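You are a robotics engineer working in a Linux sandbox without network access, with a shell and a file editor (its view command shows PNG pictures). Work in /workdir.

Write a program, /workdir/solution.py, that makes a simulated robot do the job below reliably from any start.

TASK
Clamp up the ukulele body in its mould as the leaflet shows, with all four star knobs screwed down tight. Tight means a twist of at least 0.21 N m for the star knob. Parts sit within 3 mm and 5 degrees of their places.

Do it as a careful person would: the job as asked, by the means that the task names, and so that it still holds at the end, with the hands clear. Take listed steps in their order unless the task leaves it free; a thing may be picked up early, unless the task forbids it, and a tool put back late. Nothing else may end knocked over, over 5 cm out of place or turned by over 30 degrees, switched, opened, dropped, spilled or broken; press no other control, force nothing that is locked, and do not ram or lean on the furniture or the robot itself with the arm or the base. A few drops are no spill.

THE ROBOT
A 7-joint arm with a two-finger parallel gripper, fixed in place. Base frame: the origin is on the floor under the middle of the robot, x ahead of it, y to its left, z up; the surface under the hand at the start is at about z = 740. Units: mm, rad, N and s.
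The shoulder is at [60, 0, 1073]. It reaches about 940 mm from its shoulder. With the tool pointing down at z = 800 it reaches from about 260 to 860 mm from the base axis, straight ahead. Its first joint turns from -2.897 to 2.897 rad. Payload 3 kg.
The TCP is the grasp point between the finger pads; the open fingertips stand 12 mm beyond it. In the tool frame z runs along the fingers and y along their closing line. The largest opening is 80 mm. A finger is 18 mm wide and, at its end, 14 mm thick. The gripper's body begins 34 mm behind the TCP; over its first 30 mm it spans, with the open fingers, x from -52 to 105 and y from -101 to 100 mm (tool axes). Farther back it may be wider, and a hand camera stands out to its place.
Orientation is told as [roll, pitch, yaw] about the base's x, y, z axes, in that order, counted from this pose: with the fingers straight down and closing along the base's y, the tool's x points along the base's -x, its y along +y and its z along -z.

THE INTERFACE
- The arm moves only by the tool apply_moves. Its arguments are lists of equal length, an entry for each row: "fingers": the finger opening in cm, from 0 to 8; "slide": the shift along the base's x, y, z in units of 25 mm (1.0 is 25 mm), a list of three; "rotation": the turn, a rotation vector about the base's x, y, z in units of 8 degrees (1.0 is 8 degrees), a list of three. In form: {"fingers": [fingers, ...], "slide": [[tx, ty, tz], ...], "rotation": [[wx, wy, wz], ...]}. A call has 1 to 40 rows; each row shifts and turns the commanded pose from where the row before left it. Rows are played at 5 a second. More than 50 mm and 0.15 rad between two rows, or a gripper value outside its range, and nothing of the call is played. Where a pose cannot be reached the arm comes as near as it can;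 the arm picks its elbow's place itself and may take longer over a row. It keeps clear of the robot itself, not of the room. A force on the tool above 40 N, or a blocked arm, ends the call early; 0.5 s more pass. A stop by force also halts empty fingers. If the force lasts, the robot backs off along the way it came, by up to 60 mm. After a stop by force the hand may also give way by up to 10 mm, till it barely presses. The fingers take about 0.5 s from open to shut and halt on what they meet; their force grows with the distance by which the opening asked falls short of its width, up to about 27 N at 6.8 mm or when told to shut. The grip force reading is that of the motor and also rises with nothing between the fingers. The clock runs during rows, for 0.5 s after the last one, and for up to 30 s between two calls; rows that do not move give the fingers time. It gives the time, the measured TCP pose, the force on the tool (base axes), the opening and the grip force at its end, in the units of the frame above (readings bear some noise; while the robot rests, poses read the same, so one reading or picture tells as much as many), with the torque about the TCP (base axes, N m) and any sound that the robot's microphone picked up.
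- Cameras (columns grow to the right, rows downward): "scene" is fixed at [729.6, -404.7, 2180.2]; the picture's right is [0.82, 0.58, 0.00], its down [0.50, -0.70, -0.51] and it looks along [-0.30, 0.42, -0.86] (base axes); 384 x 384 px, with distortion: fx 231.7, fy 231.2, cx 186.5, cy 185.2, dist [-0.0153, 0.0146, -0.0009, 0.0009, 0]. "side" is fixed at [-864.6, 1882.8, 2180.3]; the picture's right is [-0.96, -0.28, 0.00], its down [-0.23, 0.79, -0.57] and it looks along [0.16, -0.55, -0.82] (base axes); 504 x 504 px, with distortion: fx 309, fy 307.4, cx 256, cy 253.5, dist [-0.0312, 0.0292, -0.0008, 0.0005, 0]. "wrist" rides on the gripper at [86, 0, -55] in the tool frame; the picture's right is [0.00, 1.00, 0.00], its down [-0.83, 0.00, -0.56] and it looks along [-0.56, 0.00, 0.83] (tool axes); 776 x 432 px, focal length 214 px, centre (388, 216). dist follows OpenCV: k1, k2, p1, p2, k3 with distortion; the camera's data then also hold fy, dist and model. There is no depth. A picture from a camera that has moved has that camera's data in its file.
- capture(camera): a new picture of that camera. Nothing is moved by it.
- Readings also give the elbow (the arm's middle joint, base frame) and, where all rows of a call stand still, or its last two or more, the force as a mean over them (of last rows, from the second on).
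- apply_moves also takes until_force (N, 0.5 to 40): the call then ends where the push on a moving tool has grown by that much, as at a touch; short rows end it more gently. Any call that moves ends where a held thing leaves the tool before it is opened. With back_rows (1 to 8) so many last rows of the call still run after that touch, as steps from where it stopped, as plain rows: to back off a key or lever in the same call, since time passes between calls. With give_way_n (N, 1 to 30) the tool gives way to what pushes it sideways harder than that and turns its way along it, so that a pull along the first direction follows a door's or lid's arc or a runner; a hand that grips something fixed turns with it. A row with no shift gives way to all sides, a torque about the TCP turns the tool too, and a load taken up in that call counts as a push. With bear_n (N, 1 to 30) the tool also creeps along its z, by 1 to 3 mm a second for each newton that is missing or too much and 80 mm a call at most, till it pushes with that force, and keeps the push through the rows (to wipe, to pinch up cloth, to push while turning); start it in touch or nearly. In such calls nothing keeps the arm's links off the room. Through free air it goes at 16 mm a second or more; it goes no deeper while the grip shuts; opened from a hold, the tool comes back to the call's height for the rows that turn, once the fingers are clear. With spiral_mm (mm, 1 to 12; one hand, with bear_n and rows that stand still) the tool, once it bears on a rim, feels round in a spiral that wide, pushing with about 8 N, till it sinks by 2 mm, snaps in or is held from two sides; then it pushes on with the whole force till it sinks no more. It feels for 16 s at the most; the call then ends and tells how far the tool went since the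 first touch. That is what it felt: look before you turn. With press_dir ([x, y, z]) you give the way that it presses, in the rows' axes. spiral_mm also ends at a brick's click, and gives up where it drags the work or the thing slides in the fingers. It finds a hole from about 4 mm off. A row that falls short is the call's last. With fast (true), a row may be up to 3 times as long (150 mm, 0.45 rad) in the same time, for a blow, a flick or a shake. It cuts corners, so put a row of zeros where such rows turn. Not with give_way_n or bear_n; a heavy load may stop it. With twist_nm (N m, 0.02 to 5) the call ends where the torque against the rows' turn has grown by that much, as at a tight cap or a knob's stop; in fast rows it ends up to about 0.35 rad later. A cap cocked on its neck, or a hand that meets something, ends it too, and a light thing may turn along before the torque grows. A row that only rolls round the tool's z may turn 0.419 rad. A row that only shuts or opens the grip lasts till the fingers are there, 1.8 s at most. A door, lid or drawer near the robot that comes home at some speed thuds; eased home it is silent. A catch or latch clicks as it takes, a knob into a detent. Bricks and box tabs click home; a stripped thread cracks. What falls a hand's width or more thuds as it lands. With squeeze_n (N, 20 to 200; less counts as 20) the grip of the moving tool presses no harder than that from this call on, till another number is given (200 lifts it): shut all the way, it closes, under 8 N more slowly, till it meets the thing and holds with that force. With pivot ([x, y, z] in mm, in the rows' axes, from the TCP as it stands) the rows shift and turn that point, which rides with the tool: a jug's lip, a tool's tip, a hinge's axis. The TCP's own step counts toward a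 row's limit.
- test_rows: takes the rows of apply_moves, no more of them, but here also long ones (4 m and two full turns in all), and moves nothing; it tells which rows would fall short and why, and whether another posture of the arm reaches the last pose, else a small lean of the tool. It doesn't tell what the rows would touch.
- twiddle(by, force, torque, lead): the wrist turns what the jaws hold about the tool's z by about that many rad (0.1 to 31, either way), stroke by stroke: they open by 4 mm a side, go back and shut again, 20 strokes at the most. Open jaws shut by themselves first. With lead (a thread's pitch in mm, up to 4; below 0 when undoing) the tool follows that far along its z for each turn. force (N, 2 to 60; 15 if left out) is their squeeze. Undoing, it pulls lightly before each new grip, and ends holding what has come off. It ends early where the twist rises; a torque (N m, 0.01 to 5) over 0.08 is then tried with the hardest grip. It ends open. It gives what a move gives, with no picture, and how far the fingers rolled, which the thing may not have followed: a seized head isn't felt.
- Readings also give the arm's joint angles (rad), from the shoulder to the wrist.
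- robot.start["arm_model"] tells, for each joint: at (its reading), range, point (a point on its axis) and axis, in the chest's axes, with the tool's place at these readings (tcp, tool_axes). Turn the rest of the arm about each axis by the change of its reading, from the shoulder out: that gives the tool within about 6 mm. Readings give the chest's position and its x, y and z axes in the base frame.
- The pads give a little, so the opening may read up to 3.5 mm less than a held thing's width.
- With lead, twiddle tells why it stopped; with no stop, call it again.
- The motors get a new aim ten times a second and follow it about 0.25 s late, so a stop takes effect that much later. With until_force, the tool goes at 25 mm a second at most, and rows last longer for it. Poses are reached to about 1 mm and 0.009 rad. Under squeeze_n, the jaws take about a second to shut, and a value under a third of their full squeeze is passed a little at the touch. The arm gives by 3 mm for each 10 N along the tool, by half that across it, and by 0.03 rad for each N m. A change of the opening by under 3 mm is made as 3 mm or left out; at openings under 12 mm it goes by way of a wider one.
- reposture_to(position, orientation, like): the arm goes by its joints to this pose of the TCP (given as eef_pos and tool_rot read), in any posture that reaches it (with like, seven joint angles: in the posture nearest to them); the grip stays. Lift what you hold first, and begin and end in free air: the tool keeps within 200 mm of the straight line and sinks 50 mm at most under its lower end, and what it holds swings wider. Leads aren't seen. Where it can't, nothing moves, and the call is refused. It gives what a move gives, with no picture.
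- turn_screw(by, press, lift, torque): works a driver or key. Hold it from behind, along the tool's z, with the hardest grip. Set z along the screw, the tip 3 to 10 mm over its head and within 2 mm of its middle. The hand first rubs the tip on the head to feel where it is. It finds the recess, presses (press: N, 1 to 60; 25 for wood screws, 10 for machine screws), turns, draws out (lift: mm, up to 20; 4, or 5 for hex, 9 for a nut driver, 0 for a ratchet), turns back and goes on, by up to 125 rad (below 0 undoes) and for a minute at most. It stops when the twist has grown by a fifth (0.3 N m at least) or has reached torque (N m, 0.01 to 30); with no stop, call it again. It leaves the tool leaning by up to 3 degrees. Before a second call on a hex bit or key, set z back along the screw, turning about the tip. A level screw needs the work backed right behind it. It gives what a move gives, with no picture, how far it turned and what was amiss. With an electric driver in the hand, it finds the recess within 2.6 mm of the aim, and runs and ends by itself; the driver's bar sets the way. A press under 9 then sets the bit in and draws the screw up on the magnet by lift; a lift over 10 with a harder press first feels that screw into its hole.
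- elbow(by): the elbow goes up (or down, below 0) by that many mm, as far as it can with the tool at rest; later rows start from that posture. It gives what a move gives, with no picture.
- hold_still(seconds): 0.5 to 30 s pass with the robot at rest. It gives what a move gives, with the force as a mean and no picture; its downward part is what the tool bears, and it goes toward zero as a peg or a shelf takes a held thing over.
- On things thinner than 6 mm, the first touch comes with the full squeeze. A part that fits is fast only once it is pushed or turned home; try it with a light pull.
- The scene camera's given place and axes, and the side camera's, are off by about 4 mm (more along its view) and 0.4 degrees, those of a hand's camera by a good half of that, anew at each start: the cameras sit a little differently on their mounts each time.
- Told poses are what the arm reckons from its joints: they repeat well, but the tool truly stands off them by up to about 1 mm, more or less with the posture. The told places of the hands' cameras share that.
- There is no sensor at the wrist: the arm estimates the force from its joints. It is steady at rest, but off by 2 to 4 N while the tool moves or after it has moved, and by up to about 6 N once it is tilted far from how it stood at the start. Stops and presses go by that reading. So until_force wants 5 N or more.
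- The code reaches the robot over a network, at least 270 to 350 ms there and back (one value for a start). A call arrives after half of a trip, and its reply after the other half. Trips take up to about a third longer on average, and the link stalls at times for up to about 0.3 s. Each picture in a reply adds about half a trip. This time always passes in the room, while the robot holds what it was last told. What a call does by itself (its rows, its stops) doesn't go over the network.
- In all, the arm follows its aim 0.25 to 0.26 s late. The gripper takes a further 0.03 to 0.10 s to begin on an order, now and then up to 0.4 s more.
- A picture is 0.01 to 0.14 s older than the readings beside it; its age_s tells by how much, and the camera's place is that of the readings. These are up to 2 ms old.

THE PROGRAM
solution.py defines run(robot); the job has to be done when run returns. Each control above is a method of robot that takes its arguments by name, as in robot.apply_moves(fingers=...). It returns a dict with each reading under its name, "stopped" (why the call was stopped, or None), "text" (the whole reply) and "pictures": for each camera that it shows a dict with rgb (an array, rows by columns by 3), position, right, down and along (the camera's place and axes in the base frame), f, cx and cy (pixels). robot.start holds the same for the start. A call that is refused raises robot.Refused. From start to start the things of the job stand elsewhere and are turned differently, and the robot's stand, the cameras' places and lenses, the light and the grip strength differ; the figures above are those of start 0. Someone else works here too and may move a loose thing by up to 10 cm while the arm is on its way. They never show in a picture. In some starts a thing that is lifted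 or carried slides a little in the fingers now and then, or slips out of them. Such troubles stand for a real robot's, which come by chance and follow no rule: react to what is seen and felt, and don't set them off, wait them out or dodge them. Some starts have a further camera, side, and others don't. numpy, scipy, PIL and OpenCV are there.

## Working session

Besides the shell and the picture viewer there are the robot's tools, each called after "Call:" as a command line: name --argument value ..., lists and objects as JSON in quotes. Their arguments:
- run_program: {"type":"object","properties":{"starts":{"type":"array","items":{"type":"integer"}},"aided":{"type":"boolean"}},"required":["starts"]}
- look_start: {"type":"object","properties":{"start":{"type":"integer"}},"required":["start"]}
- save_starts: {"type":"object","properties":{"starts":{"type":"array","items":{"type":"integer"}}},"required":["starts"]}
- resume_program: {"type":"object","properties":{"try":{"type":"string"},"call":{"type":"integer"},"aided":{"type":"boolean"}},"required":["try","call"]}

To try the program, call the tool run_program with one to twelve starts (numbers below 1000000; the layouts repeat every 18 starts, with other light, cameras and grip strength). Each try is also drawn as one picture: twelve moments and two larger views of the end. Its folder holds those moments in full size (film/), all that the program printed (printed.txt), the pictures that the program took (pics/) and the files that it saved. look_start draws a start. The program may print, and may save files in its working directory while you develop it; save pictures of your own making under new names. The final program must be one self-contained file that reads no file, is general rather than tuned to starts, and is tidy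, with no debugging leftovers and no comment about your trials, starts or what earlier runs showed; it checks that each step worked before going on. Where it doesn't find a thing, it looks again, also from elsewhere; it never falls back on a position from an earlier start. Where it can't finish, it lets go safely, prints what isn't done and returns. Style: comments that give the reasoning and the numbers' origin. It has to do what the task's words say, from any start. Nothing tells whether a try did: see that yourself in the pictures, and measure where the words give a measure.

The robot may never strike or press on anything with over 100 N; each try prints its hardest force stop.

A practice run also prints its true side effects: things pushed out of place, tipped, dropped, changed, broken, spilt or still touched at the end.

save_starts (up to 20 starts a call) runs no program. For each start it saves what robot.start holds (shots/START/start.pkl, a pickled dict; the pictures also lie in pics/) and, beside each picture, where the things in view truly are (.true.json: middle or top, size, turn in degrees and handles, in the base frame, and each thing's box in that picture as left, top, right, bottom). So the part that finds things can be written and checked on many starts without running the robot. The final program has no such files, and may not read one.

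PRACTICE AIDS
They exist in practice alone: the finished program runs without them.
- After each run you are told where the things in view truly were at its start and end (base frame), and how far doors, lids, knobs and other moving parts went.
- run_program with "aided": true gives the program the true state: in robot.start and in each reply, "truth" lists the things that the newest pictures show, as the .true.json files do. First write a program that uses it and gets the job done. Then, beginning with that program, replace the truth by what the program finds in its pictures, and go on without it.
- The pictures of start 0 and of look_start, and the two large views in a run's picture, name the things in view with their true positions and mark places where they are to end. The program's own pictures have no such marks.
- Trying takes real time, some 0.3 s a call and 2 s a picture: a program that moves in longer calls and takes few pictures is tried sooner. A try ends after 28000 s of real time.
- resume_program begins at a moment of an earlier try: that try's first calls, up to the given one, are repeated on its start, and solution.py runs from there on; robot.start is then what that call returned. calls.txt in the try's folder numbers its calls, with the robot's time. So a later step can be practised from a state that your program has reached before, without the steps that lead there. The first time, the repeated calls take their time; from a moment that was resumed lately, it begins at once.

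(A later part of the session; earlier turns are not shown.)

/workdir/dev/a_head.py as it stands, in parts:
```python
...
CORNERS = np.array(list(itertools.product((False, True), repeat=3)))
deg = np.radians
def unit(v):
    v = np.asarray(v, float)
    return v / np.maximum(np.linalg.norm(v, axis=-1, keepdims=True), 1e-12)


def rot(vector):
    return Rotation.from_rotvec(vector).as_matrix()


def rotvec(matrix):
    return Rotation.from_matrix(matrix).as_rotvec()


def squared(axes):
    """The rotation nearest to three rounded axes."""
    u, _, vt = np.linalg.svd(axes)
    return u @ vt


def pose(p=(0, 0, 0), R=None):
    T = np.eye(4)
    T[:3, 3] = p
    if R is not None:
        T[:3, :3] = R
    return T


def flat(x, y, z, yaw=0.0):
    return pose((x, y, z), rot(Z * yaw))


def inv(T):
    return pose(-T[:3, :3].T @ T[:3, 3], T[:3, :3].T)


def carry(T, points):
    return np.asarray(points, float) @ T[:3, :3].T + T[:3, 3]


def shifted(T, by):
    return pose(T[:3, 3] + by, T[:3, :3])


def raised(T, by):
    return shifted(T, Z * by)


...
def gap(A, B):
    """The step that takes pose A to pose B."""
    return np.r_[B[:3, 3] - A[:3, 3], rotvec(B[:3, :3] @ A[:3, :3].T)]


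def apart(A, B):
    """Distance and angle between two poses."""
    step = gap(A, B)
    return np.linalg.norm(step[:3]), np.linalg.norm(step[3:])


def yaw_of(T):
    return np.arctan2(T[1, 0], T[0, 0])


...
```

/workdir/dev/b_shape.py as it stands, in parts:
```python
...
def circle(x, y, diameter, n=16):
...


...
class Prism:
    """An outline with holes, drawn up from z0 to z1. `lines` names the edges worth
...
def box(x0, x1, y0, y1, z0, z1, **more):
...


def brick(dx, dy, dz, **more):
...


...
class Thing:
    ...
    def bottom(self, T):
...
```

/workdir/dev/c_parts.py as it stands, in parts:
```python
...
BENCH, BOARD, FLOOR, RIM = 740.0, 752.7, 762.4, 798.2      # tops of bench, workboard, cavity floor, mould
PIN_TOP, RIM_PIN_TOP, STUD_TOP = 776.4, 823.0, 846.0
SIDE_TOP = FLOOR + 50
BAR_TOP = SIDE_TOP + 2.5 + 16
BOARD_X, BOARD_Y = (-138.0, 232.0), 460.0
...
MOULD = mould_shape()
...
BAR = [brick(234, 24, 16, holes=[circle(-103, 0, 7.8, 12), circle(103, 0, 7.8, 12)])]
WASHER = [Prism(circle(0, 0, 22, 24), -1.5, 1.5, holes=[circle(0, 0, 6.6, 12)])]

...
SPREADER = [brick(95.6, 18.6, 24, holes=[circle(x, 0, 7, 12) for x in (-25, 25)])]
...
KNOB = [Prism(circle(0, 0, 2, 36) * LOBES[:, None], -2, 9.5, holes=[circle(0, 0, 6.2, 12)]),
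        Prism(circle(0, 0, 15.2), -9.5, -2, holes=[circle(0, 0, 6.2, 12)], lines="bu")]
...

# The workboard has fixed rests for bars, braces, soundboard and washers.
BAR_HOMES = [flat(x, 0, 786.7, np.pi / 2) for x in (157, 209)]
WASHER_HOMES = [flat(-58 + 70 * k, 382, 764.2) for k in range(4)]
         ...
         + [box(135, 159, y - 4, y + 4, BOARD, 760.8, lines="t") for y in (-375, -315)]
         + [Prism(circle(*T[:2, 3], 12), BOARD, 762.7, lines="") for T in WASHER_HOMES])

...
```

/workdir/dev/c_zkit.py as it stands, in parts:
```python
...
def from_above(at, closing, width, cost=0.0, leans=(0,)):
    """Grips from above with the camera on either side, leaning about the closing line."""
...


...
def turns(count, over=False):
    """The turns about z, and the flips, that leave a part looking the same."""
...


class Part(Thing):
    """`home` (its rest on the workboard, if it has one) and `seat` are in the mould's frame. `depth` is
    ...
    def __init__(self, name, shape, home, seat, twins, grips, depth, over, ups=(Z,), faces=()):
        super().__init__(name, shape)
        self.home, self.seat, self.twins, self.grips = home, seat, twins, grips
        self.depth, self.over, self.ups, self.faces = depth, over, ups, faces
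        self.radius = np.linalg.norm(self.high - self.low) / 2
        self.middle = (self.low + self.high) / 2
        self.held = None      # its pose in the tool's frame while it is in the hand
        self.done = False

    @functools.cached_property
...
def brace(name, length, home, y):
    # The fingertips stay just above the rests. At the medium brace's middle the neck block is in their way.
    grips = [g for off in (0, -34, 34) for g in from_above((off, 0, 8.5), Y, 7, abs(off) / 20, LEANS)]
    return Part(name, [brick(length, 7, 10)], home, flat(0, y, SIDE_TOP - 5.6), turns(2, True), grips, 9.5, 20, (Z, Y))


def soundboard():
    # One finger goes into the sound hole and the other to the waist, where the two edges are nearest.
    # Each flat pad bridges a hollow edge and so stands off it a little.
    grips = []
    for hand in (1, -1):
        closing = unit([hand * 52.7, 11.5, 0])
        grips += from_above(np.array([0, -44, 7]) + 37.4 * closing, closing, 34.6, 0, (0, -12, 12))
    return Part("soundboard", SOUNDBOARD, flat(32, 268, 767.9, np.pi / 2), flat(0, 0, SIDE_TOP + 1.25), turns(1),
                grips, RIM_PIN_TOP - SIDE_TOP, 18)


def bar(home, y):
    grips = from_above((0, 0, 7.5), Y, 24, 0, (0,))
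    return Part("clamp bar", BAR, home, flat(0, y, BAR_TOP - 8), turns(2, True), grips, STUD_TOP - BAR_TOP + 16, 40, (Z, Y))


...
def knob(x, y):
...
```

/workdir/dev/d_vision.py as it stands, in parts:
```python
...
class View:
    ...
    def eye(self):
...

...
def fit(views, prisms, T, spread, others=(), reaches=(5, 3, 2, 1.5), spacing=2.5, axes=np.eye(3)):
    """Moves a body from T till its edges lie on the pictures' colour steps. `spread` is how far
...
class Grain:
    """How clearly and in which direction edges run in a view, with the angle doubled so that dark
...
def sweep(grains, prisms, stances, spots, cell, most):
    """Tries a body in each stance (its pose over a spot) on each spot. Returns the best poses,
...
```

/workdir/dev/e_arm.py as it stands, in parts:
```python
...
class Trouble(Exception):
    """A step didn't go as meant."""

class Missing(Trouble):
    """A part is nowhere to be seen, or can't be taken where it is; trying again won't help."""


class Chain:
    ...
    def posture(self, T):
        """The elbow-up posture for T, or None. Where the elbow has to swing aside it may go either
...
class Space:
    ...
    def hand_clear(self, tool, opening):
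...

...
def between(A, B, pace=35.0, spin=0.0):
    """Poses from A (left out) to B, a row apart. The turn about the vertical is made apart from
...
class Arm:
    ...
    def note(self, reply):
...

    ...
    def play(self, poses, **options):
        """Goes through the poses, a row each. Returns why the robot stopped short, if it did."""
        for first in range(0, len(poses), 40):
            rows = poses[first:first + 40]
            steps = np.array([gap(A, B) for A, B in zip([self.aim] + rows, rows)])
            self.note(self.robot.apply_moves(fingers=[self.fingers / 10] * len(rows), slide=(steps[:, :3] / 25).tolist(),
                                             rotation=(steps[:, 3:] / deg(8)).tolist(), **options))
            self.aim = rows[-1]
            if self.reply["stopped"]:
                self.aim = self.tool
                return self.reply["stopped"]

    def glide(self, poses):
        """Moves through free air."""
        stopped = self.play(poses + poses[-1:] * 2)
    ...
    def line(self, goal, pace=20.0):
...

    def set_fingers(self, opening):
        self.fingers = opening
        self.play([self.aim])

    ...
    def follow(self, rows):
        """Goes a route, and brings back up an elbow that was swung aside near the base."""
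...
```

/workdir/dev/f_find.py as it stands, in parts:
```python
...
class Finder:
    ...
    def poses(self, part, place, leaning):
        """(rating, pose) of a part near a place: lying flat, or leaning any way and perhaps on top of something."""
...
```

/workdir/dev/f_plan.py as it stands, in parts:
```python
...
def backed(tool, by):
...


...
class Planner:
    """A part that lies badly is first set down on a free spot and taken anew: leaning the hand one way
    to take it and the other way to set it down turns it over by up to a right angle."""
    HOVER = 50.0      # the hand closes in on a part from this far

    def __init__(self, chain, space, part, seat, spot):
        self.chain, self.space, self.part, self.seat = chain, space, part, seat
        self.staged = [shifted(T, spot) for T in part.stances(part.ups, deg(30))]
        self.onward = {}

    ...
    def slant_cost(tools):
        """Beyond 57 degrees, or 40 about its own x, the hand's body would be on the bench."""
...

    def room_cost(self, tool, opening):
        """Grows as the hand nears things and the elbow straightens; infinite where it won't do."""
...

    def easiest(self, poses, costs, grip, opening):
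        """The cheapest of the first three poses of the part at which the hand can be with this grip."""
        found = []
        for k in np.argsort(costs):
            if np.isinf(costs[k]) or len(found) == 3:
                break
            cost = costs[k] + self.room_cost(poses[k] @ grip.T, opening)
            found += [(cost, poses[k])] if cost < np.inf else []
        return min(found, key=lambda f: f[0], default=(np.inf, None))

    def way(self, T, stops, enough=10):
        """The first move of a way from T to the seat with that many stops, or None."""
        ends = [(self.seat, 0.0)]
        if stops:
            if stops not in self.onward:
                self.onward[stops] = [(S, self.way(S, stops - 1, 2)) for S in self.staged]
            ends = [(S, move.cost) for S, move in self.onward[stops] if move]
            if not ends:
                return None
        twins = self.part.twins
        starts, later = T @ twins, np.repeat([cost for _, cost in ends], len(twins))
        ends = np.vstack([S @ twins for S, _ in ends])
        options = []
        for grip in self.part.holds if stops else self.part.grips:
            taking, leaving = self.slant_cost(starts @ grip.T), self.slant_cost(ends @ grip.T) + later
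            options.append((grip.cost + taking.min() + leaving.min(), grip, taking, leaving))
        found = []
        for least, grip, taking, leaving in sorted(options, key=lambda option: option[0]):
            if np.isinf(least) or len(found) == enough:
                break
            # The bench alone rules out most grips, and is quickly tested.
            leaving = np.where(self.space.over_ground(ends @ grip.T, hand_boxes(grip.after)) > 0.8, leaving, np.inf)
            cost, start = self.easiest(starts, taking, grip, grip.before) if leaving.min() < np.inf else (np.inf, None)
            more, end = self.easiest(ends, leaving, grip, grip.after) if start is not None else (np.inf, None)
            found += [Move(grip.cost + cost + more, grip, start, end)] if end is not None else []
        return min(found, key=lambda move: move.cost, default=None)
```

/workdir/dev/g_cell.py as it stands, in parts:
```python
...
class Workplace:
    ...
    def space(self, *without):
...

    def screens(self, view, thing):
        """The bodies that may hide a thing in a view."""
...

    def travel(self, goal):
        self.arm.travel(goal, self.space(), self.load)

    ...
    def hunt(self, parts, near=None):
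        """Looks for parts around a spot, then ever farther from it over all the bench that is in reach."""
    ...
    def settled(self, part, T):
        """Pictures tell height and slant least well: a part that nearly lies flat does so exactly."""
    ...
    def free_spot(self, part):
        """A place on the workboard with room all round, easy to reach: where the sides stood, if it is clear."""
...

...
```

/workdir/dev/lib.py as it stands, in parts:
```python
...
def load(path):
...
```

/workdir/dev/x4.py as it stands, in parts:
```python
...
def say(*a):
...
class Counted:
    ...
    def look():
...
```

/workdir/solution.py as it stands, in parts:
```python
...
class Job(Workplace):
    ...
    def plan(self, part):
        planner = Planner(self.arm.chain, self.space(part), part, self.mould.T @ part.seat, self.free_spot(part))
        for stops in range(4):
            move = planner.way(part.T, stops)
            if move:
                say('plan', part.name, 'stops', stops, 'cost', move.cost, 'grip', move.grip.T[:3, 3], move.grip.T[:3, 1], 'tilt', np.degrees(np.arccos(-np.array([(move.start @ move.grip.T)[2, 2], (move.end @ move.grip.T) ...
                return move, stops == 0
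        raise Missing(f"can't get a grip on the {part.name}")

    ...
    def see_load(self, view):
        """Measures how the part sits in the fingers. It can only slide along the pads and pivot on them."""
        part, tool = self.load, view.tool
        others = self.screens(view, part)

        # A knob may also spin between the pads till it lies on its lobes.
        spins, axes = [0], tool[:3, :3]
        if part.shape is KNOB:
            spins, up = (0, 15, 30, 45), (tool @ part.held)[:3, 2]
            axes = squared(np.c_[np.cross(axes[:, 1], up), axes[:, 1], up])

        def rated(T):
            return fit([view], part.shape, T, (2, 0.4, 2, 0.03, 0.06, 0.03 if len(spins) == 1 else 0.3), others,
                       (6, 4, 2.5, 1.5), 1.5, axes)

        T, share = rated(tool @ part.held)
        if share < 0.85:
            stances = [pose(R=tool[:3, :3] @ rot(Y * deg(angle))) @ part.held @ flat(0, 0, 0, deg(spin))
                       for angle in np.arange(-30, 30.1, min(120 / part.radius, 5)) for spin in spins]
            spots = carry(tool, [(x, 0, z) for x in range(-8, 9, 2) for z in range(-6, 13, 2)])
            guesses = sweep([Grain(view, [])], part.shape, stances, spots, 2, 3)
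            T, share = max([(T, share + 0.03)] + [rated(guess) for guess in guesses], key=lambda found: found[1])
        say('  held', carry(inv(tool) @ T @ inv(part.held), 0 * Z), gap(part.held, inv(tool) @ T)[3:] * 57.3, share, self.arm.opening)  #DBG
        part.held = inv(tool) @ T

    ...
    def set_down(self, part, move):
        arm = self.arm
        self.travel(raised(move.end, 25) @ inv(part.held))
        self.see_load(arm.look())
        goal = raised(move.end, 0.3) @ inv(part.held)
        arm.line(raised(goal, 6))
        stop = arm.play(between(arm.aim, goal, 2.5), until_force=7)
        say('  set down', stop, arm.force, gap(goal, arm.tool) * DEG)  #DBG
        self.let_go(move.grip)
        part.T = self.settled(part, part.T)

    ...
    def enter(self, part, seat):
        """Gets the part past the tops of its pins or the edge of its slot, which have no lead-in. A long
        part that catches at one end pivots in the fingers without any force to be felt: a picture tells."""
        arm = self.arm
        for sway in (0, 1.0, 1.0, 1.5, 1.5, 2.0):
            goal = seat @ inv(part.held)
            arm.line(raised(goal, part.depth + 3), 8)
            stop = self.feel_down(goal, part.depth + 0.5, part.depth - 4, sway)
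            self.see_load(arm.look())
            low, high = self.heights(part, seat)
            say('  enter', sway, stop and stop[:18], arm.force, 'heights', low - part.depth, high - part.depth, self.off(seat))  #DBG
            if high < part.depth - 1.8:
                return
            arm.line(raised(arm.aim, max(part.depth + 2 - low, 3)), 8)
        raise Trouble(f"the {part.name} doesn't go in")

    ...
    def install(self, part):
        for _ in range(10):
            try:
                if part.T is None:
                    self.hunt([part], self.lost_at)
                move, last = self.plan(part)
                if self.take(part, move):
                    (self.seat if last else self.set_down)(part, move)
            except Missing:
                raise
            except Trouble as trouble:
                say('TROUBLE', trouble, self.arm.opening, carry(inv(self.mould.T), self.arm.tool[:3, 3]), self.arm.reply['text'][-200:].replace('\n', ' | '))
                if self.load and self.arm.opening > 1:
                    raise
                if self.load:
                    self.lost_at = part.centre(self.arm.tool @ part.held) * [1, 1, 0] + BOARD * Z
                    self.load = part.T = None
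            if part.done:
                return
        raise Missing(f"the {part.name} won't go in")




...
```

```bash
cd /workdir; python3 - <<'EOF'
import re
def sub(f,a,b):
    s=open(f).read(); assert a in s,(f,a); open(f,'w').write(s.replace(a,b,1))
sub('dev/c_parts.py','WASHER = [Prism(circle(0, 0, 22, 24), -1.5, 1.5, holes=[circle(0, 0, 6.6, 12)])]','WASHER = [Prism(circle(0, 0, 22, 24), -1.5, 1.5, holes=[circle(0, 0, 6.6, 12)], lines="t")]')
sub('dev/c_parts.py','''# The workboard has fixed rests for bars, braces, soundboard and washers.
''','''# The workboard has fixed rests for bars, braces, soundboard and washers. Those of the soundboard
# are drawn 1.5 low, because a fingertip has to come right down to one of them.
''')
sub('dev/c_parts.py','''         + [Prism(circle(*T[:2, 3], 12), BOARD, 762.7, lines="") for T in WASHER_HOMES])''','''         + [box(x - 5, x + 5, 233, 303, BOARD, 765.1, lines="t") for x in (-38, 62)]
         + [Prism(circle(*T[:2, 3], 10), BOARD, 762.7, lines="t") for T in WASHER_HOMES])''')
sub('dev/c_zkit.py','''    # Each flat pad bridges a hollow edge and so stands off it a little.
    grips = []
    for hand in (1, -1):
        closing = unit([hand * 52.7, 11.5, 0])
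        grips += from_above(np.array([0, -44, 7]) + 37.4 * closing, closing, 34.6, 0, (0, -12, 12))
''','''    # Each flat pad bridges a hollow edge and so stands off it a little. A rest runs under the hole's
    # edge, so the fingertips end level with the underside; higher still if it lies on the bare bench.
    grips = []
    for hand, (z, cost) in itertools.product((1, -1), ((10.5, 0), (11.7, 3))):
        closing = unit([hand * 52.7, 11.5, 0])
        grips += from_above(np.array([0, -44, z]) + 37.4 * closing, closing, 34.6, cost)
''')
sub('dev/c_zkit.py','''    return Part(name, [brick(length, 7, 10)], home, flat(0, y, SIDE_TOP - 5.6), turns(2, True), grips, 9.5, 20, (Z, Y))''',
'''    return Part(name, [brick(length, 7, 10)], home, flat(0, y, SIDE_TOP - 5.6), turns(2, True), grips, 9.5, 20,
                (Z, Y, X), [(0 * Z, (length, 7, 10), axis) for axis in (1, 2)])''')
sub('dev/c_zkit.py','''    return Part("clamp bar", BAR, home, flat(0, y, BAR_TOP - 8), turns(2, True), grips, STUD_TOP - BAR_TOP + 16, 40, (Z, Y))''',
'''    return Part("clamp bar", BAR, home, flat(0, y, BAR_TOP - 8), turns(2, True), grips, STUD_TOP - BAR_TOP + 16, 40,
                (Z, Y, X), [(0 * Z, 2 * BAR[0].high, axis) for axis in (1, 2)])''')
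sub('dev/e_arm.py','''class Missing(Trouble):''','''class Dropped(Trouble):
    """The part has left the fingers."""


class Missing(Trouble):''')
sub('dev/e_arm.py','''                self.aim = self.tool
                return self.reply["stopped"]
''','''                self.aim = self.tool
                if "left the tool" in self.reply["stopped"]:
                    raise Dropped("a part slipped from the fingers")
                return self.reply["stopped"]
''')
sub('dev/e_arm.py','''    def set_fingers(self, opening):''','''    def creep(self, goal, pace=3.0):
        """Moves till it touches something: 8 N is twice the error of the force reading."""
        return self.play(between(self.aim, goal, pace), until_force=8)

    def set_fingers(self, opening):''')
EOF
cat > dev/h_job.py <<'EOF'
# ----------------------------------------------------------------------------
# The job
# ----------------------------------------------------------------------------
class Job(Workplace):
    grip = None      # how the load is held

    # -- Looking ---------------------------------------------------------------
    def refit(self, part, view, spread=(3, 3, 1, 0.02, 0.02, 0.05)):
        """Corrects the pose of a part that isn't in the hand. Returns the share of it that is borne out."""
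        T, share = fit([view], part.shape, part.T, spread, self.screens(view, part), (7, 5, 3, 2, 1.5),
                       max(1.2, part.radius / 40))
        say('  refit', part.name, gap(part.T, T) * DEG, share)  #DBG
        part.T = T
        return share

    def see_load(self, view):
        """Measures how the part sits in the fingers. It can only slide along the pads and pivot on them."""
        part, tool = self.load, view.tool
        if view.opening < self.grip.width / 2:
            raise Dropped(f"the {part.name} is gone from the fingers")
        # A knob may also spin between the pads till it lies on its lobes.
        spins, axes, others = [0], tool[:3, :3], self.screens(view, part)
        if part.shape is KNOB:
            spins, up = (0, 15, 30, 45), (tool @ part.held)[:3, 2]
            axes = squared(np.c_[np.cross(axes[:, 1], up), axes[:, 1], up])

        def rated(T):
            return fit([view], part.shape, T, (2, 0.4, 2, 0.03, 0.06, 0.03 if len(spins) == 1 else 0.3), others,
                       (6, 4, 2.5, 1.5), 1.5, axes)

        T, share = rated(tool @ part.held)
        for enough, swing, travel in ((0.85, 30, 8), (0.65, 80, 16)):
            if share < enough:
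                stances = [pose(R=tool[:3, :3] @ rot(Y * deg(angle))) @ part.held @ flat(0, 0, 0, deg(spin))
                           for angle in np.arange(-swing, swing + 0.1, min(120 / part.radius, 5)) for spin in spins]
                spots = carry(tool, [(x, 0, z) for x in range(-travel, travel + 1, 2) for z in range(-6, travel + 5, 2)])
                guesses = sweep([Grain(view, [])], part.shape, stances, spots, 2, 3)
                # The pose that it had is the likelier one, and wins a tie.
                T, share = max([(T, share)] + [(G, s - 0.03) for G, s in map(rated, guesses)], key=lambda found: found[1])
        say('  held', carry(inv(tool) @ T @ inv(part.held), 0 * Z), gap(part.held, inv(tool) @ T)[3:] * 57.3, share, self.arm.opening)  #DBG
        if share < 0.5:
            raise Trouble(f"can't make out how the {part.name} is held")
        part.held = inv(tool) @ T

    def see_mould(self, view):
        """The mould as the hand sees it from here, which takes out the arm's own error of about a millimetre."""
        T, share = fit([view], MOULD, self.mould.T, (1.5, 1.5, 1, 0.003, 0.003, 0.005), self.screens(view, self.mould),
                       (3, 2, 1.5), 3)
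        say('  mould', carry(T, RIM * Z) - carry(self.mould.T, RIM * Z), gap(self.mould.T, T)[3:] * 57.3, share)  #DBG
        return T

    @staticmethod
    def strays(part, T, seat):
        """How far each corner of a part at T is from its place."""
        corners = np.where(CORNERS, part.low, part.high)
        return carry(T, corners) - carry(seat, corners)

    # -- Taking and putting down -------------------------------------------------
    def planner(self, part):
        spot = carry(self.mould.T, part.centre(part.home)) if part.radius > 100 else self.free_spot(part)
        return Planner(self.arm.chain, self.space(part), part, self.mould.T @ part.seat, spot)

    def plan(self, part):
        """The next move for a part, and whether that takes it to its seat."""
        planner = self.planner(part)
        for stops in range(4):
            move = planner.way(part.T, stops)
            if move:
                say('plan', part.name, 'stops', stops, 'cost', move.cost, 'grip', move.grip.T[:3, 3], move.grip.T[:3, 1], 'tilt', np.degrees(np.arccos(-np.array([(move.start @ move.grip.T)[2, 2], (move.end @ move.grip.T)[2, 2]]).clip(-1, 1))))  #DBG
                return move, stops == 0
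        raise Missing(f"can't get a grip on the {part.name}")

    def take(self, part, move):
        """Looks at the part from close by, since it may have been moved, grips it and lifts it."""
        arm, grip = self.arm, move.grip
        part.T, arm.fingers = move.start, grip.before
        self.travel(backed(part.T @ grip.T, Planner.HOVER))
        if self.refit(part, arm.look()) < 0.62:
            self.lose(part, move.start)
            raise Trouble(f"the {part.name} isn't where it was")
        if apart(move.start, part.T)[0] > 5:
            raise Trouble(f"the {part.name} has shifted")
        goal = part.T @ grip.T
        arm.line(backed(goal, 14))
        if arm.creep(goal, 4) and apart(goal, arm.tool)[0] > 2:
            arm.line(backed(arm.aim, 40))
            raise Trouble(f"something is in the way of the grip on the {part.name}")
        arm.set_fingers(0)
        say('  gripped', arm.opening, arm.force, gap(goal, arm.tool) * DEG)  #DBG
        if not max(grip.width / 2, grip.width - 5) < arm.opening < grip.width + 3.5:
            arm.set_fingers(grip.before)
            arm.line(backed(arm.aim, 40))
            raise Trouble(f"the fingers missed the {part.name}")
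        part.held, self.load, self.grip = inv(grip.T), part, grip
        arm.line(raised(arm.aim, 30), 10)

    def let_go(self):
        arm, part = self.arm, self.load
        part.T, self.load = arm.tool @ part.held, None
        arm.set_fingers(self.grip.after)
        arm.line(backed(arm.aim, 45))

    def set_down(self, part, end):
        arm = self.arm
        self.travel(raised(end, 25) @ inv(part.held))
        self.see_load(arm.look())
        goal = raised(end, 0.3) @ inv(part.held)
        arm.line(raised(goal, 6))
        stop = arm.creep(goal, 2.5)
        say('  set down', stop and stop[:18], arm.force, gap(goal, arm.tool) * DEG)  #DBG
        self.let_go()
        part.T = self.settled(part, part.T)

    def park(self):
        """Puts the load down on a free place, whichever way it is held."""
        part = self.load
        self.arm.creep(raised(self.arm.aim, part.depth + 5), 5)
        end = self.planner(part).resting(inv(part.held), self.grip.after)
        if end is None:
            raise Missing(f"there is no room to put the {part.name} down")
        self.set_down(part, end)

    # -- Fitting -------------------------------------------------------------------
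    def feel_down(self, goal, depth, sway):
        """Lowers the load 4 mm past the tops of its pins or the edge of its slot, `depth` above the goal.
        To find the way in, it first strokes to and fro in ever new directions, bearing with 2 to 7 N.
        Rows under 1 mm aren't played, and each is doubled for the arm to follow."""
        if sway:
            rows = [shifted(goal, Z * (depth - z) + sway * rot(Z * k * deg(155)) @ X)
                    for k, z in enumerate(np.linspace(0.5, 2.3, 15))]
            self.arm.play([T for T in rows for _ in range(2)], until_force=16)
        return self.arm.play([raised(goal, depth - 4)] * 2, until_force=8)

    def enter(self, part, seat):
        """Gets the part onto its pins or into its slot, which have no lead-in. A long part that catches
        at one end pivots in the fingers without any force to be felt: a picture tells."""
        arm = self.arm
        for sway in (0, 1.0, 1.5, 1.0, 2.0, 1.5, 2.5):
            goal = seat @ inv(part.held)
            if self.space().hand_clear(raised(goal, 3), self.grip.after) < 0:
                raise Trouble(f"the {part.name} has slid too far in the fingers")
            arm.line(raised(goal, part.depth + 3), 8)
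            stop = self.feel_down(goal, part.depth, sway)
            self.see_load(arm.look())
            heights = self.strays(part, arm.tool @ part.held, seat)[:, 2]
            say('  enter', sway, stop and stop[:18], arm.force, 'heights', heights.min() - part.depth, heights.max() - part.depth, self.off(seat))  #DBG
            if heights.max() < part.depth - 1.8:
                return
            arm.line(raised(arm.aim, max(part.depth + 2 - heights.min(), 3)), 8)
        raise Trouble(f"the {part.name} doesn't go in")

    def off(self, seat):  #DBG
        return (np.kron(np.eye(2), self.mould.T[:3, :3].T) @ gap(seat, self.arm.tool @ self.load.held)) * DEG  #DBG

    def seat(self, part, end):
        """Brings the held part to its seat, lets go and checks that it stays there."""
        arm, first, second = self.arm, part is self.parts[0], part is self.parts[1]
        nominal = inv(self.mould.T) @ end
        # The spreader passes the short brace's pockets on their neck side and slides under them.
        # The second side passes the ends of the first a little wide, above the mould's rim.
        aside, height = (-24 * Y, 36) if part.shape is SPREADER else (-3 * X, 41) if second else (0 * X, None)
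        self.travel(raised(self.mould.T @ shifted(nominal, aside), part.over) @ inv(part.held))
        view = arm.look()
        self.see_load(view)
        M = self.see_mould(view)
        # The sides go in a little short of the mould's wall, so as not to catch on its rim.
        seat = M @ shifted(nominal, -1.5 * X if first else 0.5 * X if second else 0 * X)
        if height:
            arm.line(raised(M @ shifted(nominal, aside), height) @ inv(part.held), 8)
            arm.creep(raised(seat, height) @ inv(part.held))
        self.enter(part, seat)
        # The fingertips reach 1.5 mm under a washer, and a knob stops at the start of its thread.
        stop = arm.creep(raised(seat, 2.5 if part.shape is WASHER else THREAD - 2 if part.shape is KNOB else 0.5) @ inv(part.held))
        if first:
            arm.creep(M @ shifted(nominal, 0.7 * X + 0.5 * Z) @ inv(part.held))
        say('  down', stop and stop[:18], arm.force, self.off(seat))  #DBG
        self.let_go()
        self.check(part, raised(M @ nominal, THREAD if part.shape is KNOB else 0))

    def check(self, part, seat):
        """A single picture mixes up height and slant, so it is asked whether it fits the part in its seat
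        about as well as in any pose nearby."""
        view, left = self.arm.look(), part.T
        part.T = seat
        in_seat, seated = self.refit(part, view, (0.5, 0.5, 0.3, 0.002, 0.002, 0.2 if part.shape is KNOB else 0.005)), part.T
        part.T = left
        anywhere = self.refit(part, view, (3, 3, 3, 0.05, 0.05, 0.05))
        say('==', part.name, in_seat, anywhere, gap(seat, seated) * DEG, gap(seat, part.T) * DEG)  #DBG
        if in_seat > max(0.55, anywhere - 0.15) and apart(seat, seated)[0] < 2.5:
            part.T, part.done = seated, True
            return
        if anywhere < 0.62:
            self.lose(part, left)
        raise Trouble(f"the {part.name} isn't in its seat")

    def install(self, part):
        """Takes a part to its seat. After any trouble it begins anew from how things then lie."""
        for _ in range(16):
            try:
                if self.load:
                    self.park()
                if part.T is None:
                    self.hunt([part], part.last_seen)
                move, last = self.plan(part)
                self.take(part, move)
                (self.seat if last else self.set_down)(part, move.end)
            except Missing:
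                raise
            except Trouble as trouble:
                say('TROUBLE', trouble, self.arm.opening, carry(inv(self.mould.T), self.arm.tool[:3, 3]), self.arm.reply['text'][-160:].replace('\n', ' | '))  #DBG
                if self.load and (isinstance(trouble, Dropped) or self.arm.opening < self.grip.width / 2):
                    self.lose(part, self.arm.tool @ part.held)
            if part.done:
                return
        raise Missing(f"the {part.name} won't go in")

    # -- Screwing the knobs down -----------------------------------------------------
    def above_seat(self, knob):
        return knob.T[2, 3] - knob.seat[2, 3]

    def knob_grip(self, knob, roll):
        """The upright grip on a knob's flats at which the last joint is nearest to `roll` from its middle."""
        chain, stud = self.arm.chain, carry(self.mould.T, knob.seat[:3, 3])
        centre = np.r_[(stud + knob.T[:3, 3])[:2] / 2, knob.T[2, 3]]
        tools = [flat(*centre, yaw_of(knob.T)) @ twin @ knob.grips[0].T for twin in knob.twins]
        postures = [(T, chain.posture(T)) for T in tools]
        return min([(T, q) for T, q in postures if q is not None],
                   key=lambda found: abs(found[1][6] - chain.range[6].mean() - roll))[0]

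    def straddle(self, knob, roll):
        """Brings the open fingers round a knob on its stud, and measures its height and turn from there."""
        arm, arm.fingers = self.arm, 40
        goal = self.knob_grip(knob, roll)
        if apart(arm.aim, goal)[0] > 6:
            self.travel(raised(goal, 30))
            self.see_knob(knob)
            goal = self.knob_grip(knob, roll)
            arm.creep(goal, 5)
        else:
            arm.glide(between(arm.aim, goal, 35, 2 * np.pi * (abs(self.roll_after(goal) - roll) > np.pi)))
        return goal

    def roll_after(self, goal):
        return self.arm.joints[6] - self.arm.chain.range[6].mean() + rotvec(self.arm.aim[:3, :3].T @ goal[:3, :3])[2]

    def see_knob(self, knob):
        view, others = self.arm.look(), None
        others = self.screens(view, knob)
        knob.T, share = max((fit([view], KNOB, knob.T @ flat(0, 0, z, deg(spin)), (1, 1, 2, 0.01, 0.01, 0.2), others,
                                 (6, 4, 2.5, 1.5), 1.2) for spin in (0, 15, 30, 45) for z in (0, 2.5)),
                            key=lambda found: found[1])
        say('  knob', gap(self.mould.T @ knob.seat, knob.T) * DEG, share)  #DBG
        if share < 0.55:
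            raise Trouble("a star knob isn't to be seen on its stud")

    def stroke(self, begin, rows=8, twist=0.4):
        """Half a turn, which is three lobes, and back with open fingers. Tells whether the twist stopped it."""
        arm = self.arm
        arm.set_fingers(0)
        stopped = arm.play([raised(begin, -t) @ flat(0, 0, 0, np.pi * t) for t in np.arange(1, rows + 1) / rows], twist_nm=twist)
        say('    stroke', stopped and stopped[:30], (arm.tool[:3, :3].T @ arm.reply['torque']), arm.force, arm.opening, arm.joints[6], arm.reply.get('sound'))  #DBG
        arm.set_fingers(40)
        turned = np.pi if not stopped else rotvec(begin[:3, :3].T @ arm.tool[:3, :3])[2] % (2 * np.pi)
        arm.glide([raised(begin, -PITCH / 2) @ flat(0, 0, 0, turned * t) for t in np.arange(7, -1, -1) / 8])
        return stopped

    def run_down(self, knob, height):
        """Spins a knob down its stud till it is about that high above its seat."""
        for _ in range(6):
            begin = self.straddle(knob, -np.pi / 2)
            strokes = int(round((self.above_seat(knob) - height) / (PITCH / 2)))
            if strokes < 1:
                self.arm.line(raised(self.arm.aim, 30))
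                return
            for _ in range(min(strokes, 5)):
                stopped = self.stroke(begin)
                begin, knob.T = raised(begin, -PITCH / 2), raised(knob.T, -PITCH / 2)
                if stopped:
                    break
            self.see_knob(knob)
        raise Trouble("a star knob doesn't run down its thread")


EOF
python3 - <<'EOF'
def sub(f,a,b):
    s=open(f).read(); assert a in s,(f,a); open(f,'w').write(s.replace(a,b,1))
sub('/workdir/dev/h_job.py','''        view, others = self.arm.look(), None
''','''        view = self.arm.look()
''')
sub('/workdir/dev/h_job.py','''        arm, arm.fingers = self.arm, 40
''','''        arm = self.arm
        arm.fingers = 40
''')
sub('/workdir/dev/c_parts.py','''SIDE_TOP = FLOOR + 50
''','''THREAD, PITCH = 5.7, 1.0      # a knob slips down its M6 stud to this height above its seat
SIDE_TOP = FLOOR + 50
''')
sub('/workdir/dev/c_zkit.py','''        self.done = False
''','''        self.last_seen = None
        self.done = False
''')
sub('/workdir/dev/g_cell.py','''    def travel(self, goal):''','''    def lose(self, part, T):
        """Forgets a part's pose; it was at T last."""
        part.last_seen = np.r_[part.centre(T)[:2], BOARD]
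        self.load = part.T = None

    def travel(self, goal):''')
sub('/workdir/dev/f_plan.py','''    def way(self, T, stops, enough=10):''','''    def resting(self, tool, opening):
        """Where to put the part down with the tool at this pose in its frame, or None. The fingertips
        may touch down a little before it does."""
        ends = np.array([raised(S, 3) @ twin for S in self.staged for twin in self.part.twins])
        costs = self.slant_cost(ends @ tool) + 3 * (np.abs(ends[:, 2, 2]) < 0.9)
        end = self.easiest(ends, costs, tool, opening)[1]
        return None if end is None else raised(end, -3)

    def way(self, T, stops, enough=10):''')
sub('/workdir/dev/f_plan.py','def easiest(self, poses, costs, grip, opening):','def easiest(self, poses, costs, tool, opening):')
sub('/workdir/dev/f_plan.py','self.room_cost(poses[k] @ grip.T, opening)','self.room_cost(poses[k] @ tool, opening)')
sub('/workdir/dev/f_plan.py','self.easiest(starts, taking, grip, grip.before)','self.easiest(starts, taking, grip.T, grip.before)')
sub('/workdir/dev/f_plan.py','self.easiest(ends, leaving, grip, grip.after)','self.easiest(ends, leaving, grip.T, grip.after)')
sub('/workdir/dev/h_job.py','''        spot = carry(self.mould.T, part.centre(part.home)) if part.radius > 100 else self.free_spot(part)
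''','''        # The big parts have room only where they came from.
        spot = self.free_spot(part) if part.radius < 100 else carry(self.mould.T, part.centre(part.home))
        if part.radius >= 100:
            spot[2] = part.bottom(part.home)
''')
EOF
cat > dev/x6.py <<'EOF'

def main(w):
    arm=w.arm; K=w.parts[15:]
    for p in K:
        w.install(p); w.run_down(p,2.0)
    def truth():
        r=arm.robot.capture(camera='scene')
        say('truth',[(t['name'][-4:],t['centre'][2],t['yaw']) for t in r.get('truth',[]) if t['name'] in('star knob','thick washer','clamp bar','soundboard')])
    truth()
    for rnd in range(3):
        for p in K[:2]:
            begin=w.straddle(p,-np.pi/2)
            for k in range(3):
                st=w.stroke(begin,16,(0.35,0.5,0.7)[rnd]); begin=raised(begin,-.5); p.T=raised(p.T,-.5)
                if st: break
            w.see_knob(p); arm.line(raised(arm.aim,30)); truth()
    for p in K[2:]:
        w.straddle(p,-1.0)
        for k in range(3):
            r=arm.robot.twiddle(by=25,force=20,torque=0.3,lead=1.0); arm.note(r); arm.aim=arm.tool; arm.fingers=40
            say('twiddle',r['stopped'],r['fingers rolled'],r['strokes'],r['torque'])
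            if r['stopped']: break
        p.T=raised(p.T,-2.5); w.see_knob(p); arm.line(raised(arm.aim,30)); truth()
EOF
dev/build.sh dev/x4.py dev/xs.py dev/x6.py
```

```text
(no output)
```

Call:
resume_program --try "018_start15" --call 436 --aided true

```text
start 15: the program ran to its end; ended at 1621 s after 396 calls; force stops 0; side effects: none; picture: runs/020_start15/film.png
truly, at the start (base frame, mm): bent side middle [636.0, 109.0, 778.0], turned -135.0 degrees; bent side middle [555.0, 190.0, 778.0], turned -135.0 degrees; neck block middle [770.0, 347.0, 765.0], turned -113.0 degrees; tail block middle [690.0, 378.0, 778.0], turned 98.0 degrees; waist spreader middle [804.0, 251.0, 765.0], turned -166.0 degrees; medium brace middle [801.0, 153.0, 766.0], turned -45.0 degrees; short brace middle [742.0, 212.0, 766.0], turned 45.0 degrees; long brace middle [674.0, 26.0, 766.0], turned -45.0 degrees; soundboard middle [228.0, 564.0, 768.0], turned 45.0 degrees; clamp bar middle [506.0, 463.0, 787.0], turned 45.0 degrees; clamp bar middle [542.0, 500.0, 787.0], turned 45.0 degrees; thick washer middle [83.0, 581.0, 764.0], turned -45.0 degrees; thick washer middle [133.0, 631.0, 764.0], turned -45.0 degrees; thick washer middle [182.0, 680.0, 764.0], turned -45.0 degrees; thick washer middle [232.0, 730.0, 764.0], turned -45.0 degrees; star knob middle [-2.0, 561.0, 762.0], turned -64.0 degrees
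truly, at the end (base frame, mm): bent side middle [425.0, 381.0, 787.0], turned -45.0 degrees; bent side middle [365.0, 322.0, 787.0], turned -45.0 degrees; waist spreader middle [414.0, 333.0, 774.0], turned 135.0 degrees; soundboard middle [395.0, 351.0, 813.0], turned -45.0 degrees; clamp bar middle [356.0, 392.0, 822.0], turned -45.0 degrees; clamp bar middle [448.0, 300.0, 823.0], turned -45.0 degrees; thick washer middle [428.0, 464.0, 832.0], turned -136.0 degrees; thick washer middle [282.0, 320.0, 832.0], turned -16.0 degrees; thick washer middle [375.0, 227.0, 833.0], turned -15.0 degrees; star knob middle [283.0, 319.0, 843.0], turned 71.0 degrees; star knob middle [429.0, 464.0, 843.0], turned 62.0 degrees; star knob middle [374.0, 226.0, 844.0], turned -84.0 degrees; body mould middle [395.0, 351.0, 800.0], turned -45.0 degrees; mould workboard middle [428.0, 385.0, 759.0], turned -45.0 degrees
```

```bash
cd /workdir; grep -v "refit\|held\|mould\|plan\|gripped" runs/020_start15/log.txt | sed -e 's/stopped in //' -e 's/the torque g//' | cut -c1-170 | awk 'NR<24 || NR>62'
```

```text
[3 c451 13s]   enter 0 None [-2.1  1.3  0.2] heights -4.1 -3.94 [-0.3  -0.12  8.08 -0.22  0.18  0.26]
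[3 c452 15s]   down row 2:  [-0.7  1.4  0.9] [-0.2   0.1   5.48 -0.17  0.03  0.26]
[4 c456 17s] == star knob 0.9 0.9 [-0.1  -0.23 -0.04  0.    0.    1.38] [-0.11 -0.23 -0.02  0.21  0.11  1.35]
[5 c459 19s]   knob [   0.75   -0.38    6.68    0.3    -0.18 -118.64] 0.94
[5 c462 25s]     stroke None [-0.08 -0.18 -0.06] [-7.4 -0.3 -0.3] 25.8 0.99 None
[5 c466 31s]     stroke None [0.37 0.19 0.01] [-1.1  4.9  0.8] 25.8 0.98 None
[5 c470 39s]     stroke None [ 0.01 -0.03 -0.22] [-2.9  0.6  3.5] 25.8 0.98 None
[5 c474 47s]     stroke None [ 0.11  0.08 -0.07] [-2.3  1.9  2.1] 25.8 0.98 None
[5 c478 56s]     stroke None [ 0.02  0.09 -0.1 ] [-4.7 -2.5  1.9] 25.8 0.98 None
[6 c482 60s]   knob [  0.77  -0.74   3.86   0.26  -0.51 -59.71] 0.84
[6 c485 68s]     stroke None [ 0.03  0.02 -0.01] [-0.4  2.   0. ] 25.8 1.0 None
[6 c489 76s]     stroke None [ 0.03 -0.12 -0.06] [-3.9  2.4  3. ] 25.8 1.0 None
[6 c493 86s]     stroke None [ 0.03 -0.01 -0.12] [-4.6  0.6 -0.3] 25.8 1.0 None
[6 c497 93s]     stroke None [ 0.02 -0.26 -0.02] [-2.6  1.4  1. ] 25.8 1.0 None
[7 c501 97s]   knob [  0.97  -0.75   1.7    0.31  -0.63 -60.1 ] 0.85
[10 c517 111s]   enter 0 None [-3.6  1.4  0.8] heights -3.7 -3.62 [ 0.54 -0.22  8.44 -0.09 -0.15 -0.21]
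[10 c518 114s]   down row 2:  [-0.8  1.3  2. ] [-0.03 -0.22  5.14 -0.09 -0.15 -0.21]
[11 c522 116s] == star knob 0.94 0.95 [ 0.48 -0.43 -0.07  0.01 -0.    0.78] [ 0.54 -0.5   0.04  0.17 -0.18  0.7 ]
[12 c525 118s]   knob [ 0.79 -0.62  6.77 -0.09  0.08 61.24] 0.94
[12 c528 124s]     stroke None [ 0.34 -0.24 -0.15] [-6.   2.7  0.1] 25.8 1.2 None
[12 c532 132s]     stroke None [-0.07  0.15 -0.19] [-3.   2.5 -0.1] 25.8 1.2 None
[12 c536 140s]     stroke None [-0.04 -0.12 -0.12] [-0.8  0.   2.4] 25.8 1.21 None
[12 c540 147s]     stroke None [ 0.04 -0.3  -0.09] [-5.4  3.4  1. ] 25.8 1.2 None
[31 c720 403s] truth [('oard', 813.0, -45.0), (' bar', 822.0, -45.0), (' bar', 822.0, -45.0), ('sher', 832.0, -16.0), ('sher', 832.0, -15.0), ('knob', 844.0, 45.0), ('kno
[32 c723 405s]   knob [  1.52  -0.96   2.16   0.42  -0.63 -60.  ] 0.92
[32 c726 416s]     stroke None [-0.01 -0.13 -0.09] [-2.2  1.6  3.1] 25.8 1.05 None
[32 c730 428s]     stroke None [ 0.03 -0.11 -0.05] [-1.8  1.1  1.2] 25.8 1.04 None
[32 c734 441s]     stroke None [ 0.21 -0.12 -0.09] [-3.6  4.5 -0.2] 25.8 1.04 None
[33 c738 445s]   knob [  1.6   -1.35   0.53   0.26  -0.68 -60.6 ] 0.84
[33 c740 445s] truth [('oard', 813.0, -45.0), (' bar', 823.0, -45.0), (' bar', 822.0, -45.0), ('sher', 832.0, -136.0), ('sher', 833.0, -15.0), ('knob', 844.0, 45.0), ('kn
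[34 c743 447s]   knob [   1.72   -1.25    2.36    0.22    0.01 -179.19] 0.91
[34 c746 455s]     stroke None [-0.01 -0.07 -0.19] [ 0.2 -3.4  3.6] 25.8 1.22 None
[34 c750 468s]     stroke None [ 0.16 -0.02 -0.13] [-1.2  0.5  2.3] 25.8 1.21 None
[34 c754 480s]     stroke None [ 0.15  0.   -0.24] [-2.3  3.8  2.3] 25.8 1.23 None
[35 c758 484s]   knob [   1.52   -1.29    0.57    0.17    0.2  -120.6 ] 0.8
[35 c760 484s] truth [('oard', 813.0, -45.0), (' bar', 822.0, -45.0), (' bar', 822.0, -45.0), ('sher', 832.0, -16.0), ('knob', 843.0, -135.0), ('knob', 844.0, -75.0)]
[36 c763 486s]   knob [  1.78  -1.24   0.95   0.39  -0.71 -60.79] 0.92
[36 c766 498s]     stroke None [ 0.31  0.07 -0.46] [-0.5  2.7  1.6] 25.8 1.08 None
[36 c770 504s]     stroke row 3:  [ 0.   -0.16  0.17] [ 0.8 -0.2 -1.7] 25.8 -1.32 None
[37 c774 507s]   knob [  1.25  -0.89  -0.52   0.3   -0.45 -29.38] 0.89
[37 c776 508s] truth [('oard', 813.0, -45.0), (' bar', 822.0, -45.0), (' bar', 822.0, -45.0), ('sher', 831.0, -136.0), ('sher', 832.0, -16.0), ('knob', 843.0, -135.0), ('
[38 c780 510s]   knob [  1.65  -1.07   0.72   0.1   -0.03 -60.29] 0.9
[38 c783 522s]     stroke row 14: the torque  [ 0.24 -0.18  0.05] [-1.7  2.   1.9] 25.8 0.55 None
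[39 c787 527s]   knob [  1.25  -1.11  -0.22  -0.17  -0.09 -20.19] 0.78
[39 c789 528s] truth [('oard', 813.0, -45.0), (' bar', 822.0, -45.0), (' bar', 822.0, -45.0), ('sher', 831.0, -16.0), ('knob', 842.0, 85.0), ('knob', 844.0, -75.0)]
[40 c792 529s]   knob [  1.08  -0.66  -0.5    0.4   -0.24 -29.13] 0.88
[40 c795 533s]     stroke row 3:  [-0.45 -0.05 -0.53] [-1.4  2.4  0.7] 25.8 -2.05 None
[41 c799 537s]   knob [  1.42  -0.72  -0.32   0.06  -0.35 -43.27] 0.88
[41 c801 538s] truth [('oard', 813.0, -45.0), (' bar', 822.0, -45.0), (' bar', 822.0, -45.0), ('sher', 831.0, -136.0), ('sher', 832.0, -135.0), ('sher', 832.0, -15.0), ('
[42 c805 540s]   knob [ 1.96 -0.43  0.79 -0.08 -0.15 39.67] 0.87
[42 c808 544s]     stroke row 2:  [-0.02 -0.09  0.22] [-0.4  1.8 -1.1] 25.8 -2.36 None
[43 c812 548s]   knob [ 1.34 -0.09 -0.13 -0.08 -0.43 86.01] 0.85
[43 c814 548s] truth [('oard', 813.0, -45.0), (' bar', 822.0, -45.0), (' bar', 822.0, -45.0), ('sher', 831.0, -16.0), ('sher', 832.0, -15.0), ('knob', 842.0, 71.0), ('kno
[44 c817 550s]   knob [  1.58  -1.3    2.67  -0.19  -0.34 120.34] 0.89
[44 c819 595s] twiddle the twist at the wrist rose to the torque asked for 13.12 6 [-0.04, -0.12, 0.09]
[45 c821 596s]   knob [  0.41  -0.39  -0.66   0.13   0.28 124.34] 0.85
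[45 c823 597s] truth [('oard', 813.0, -45.0), (' bar', 822.0, -45.0), (' bar', 823.0, -45.0), ('sher', 831.0, -135.0), ('knob', 842.0, 50.0)]
[46 c826 600s]   knob [ 1.35 -1.01  2.26 -0.22 -0.16  0.42] 0.91
[46 c828 610s] twiddle the twist at the wrist rose to the torque asked for 0.04 2 [-0.11, 0.03, 0.08]
[47 c830 611s]   knob [ 0.91 -1.02  1.97 -0.19 -0.41 -9.24] 0.86
[47 c832 612s] truth [('oard', 813.0, -45.0), (' bar', 822.0, -45.0), (' bar', 823.0, -45.0), ('sher', 832.0, -136.0), ('sher', 832.0, -16.0), ('sher', 833.0, -15.0), ('k
```

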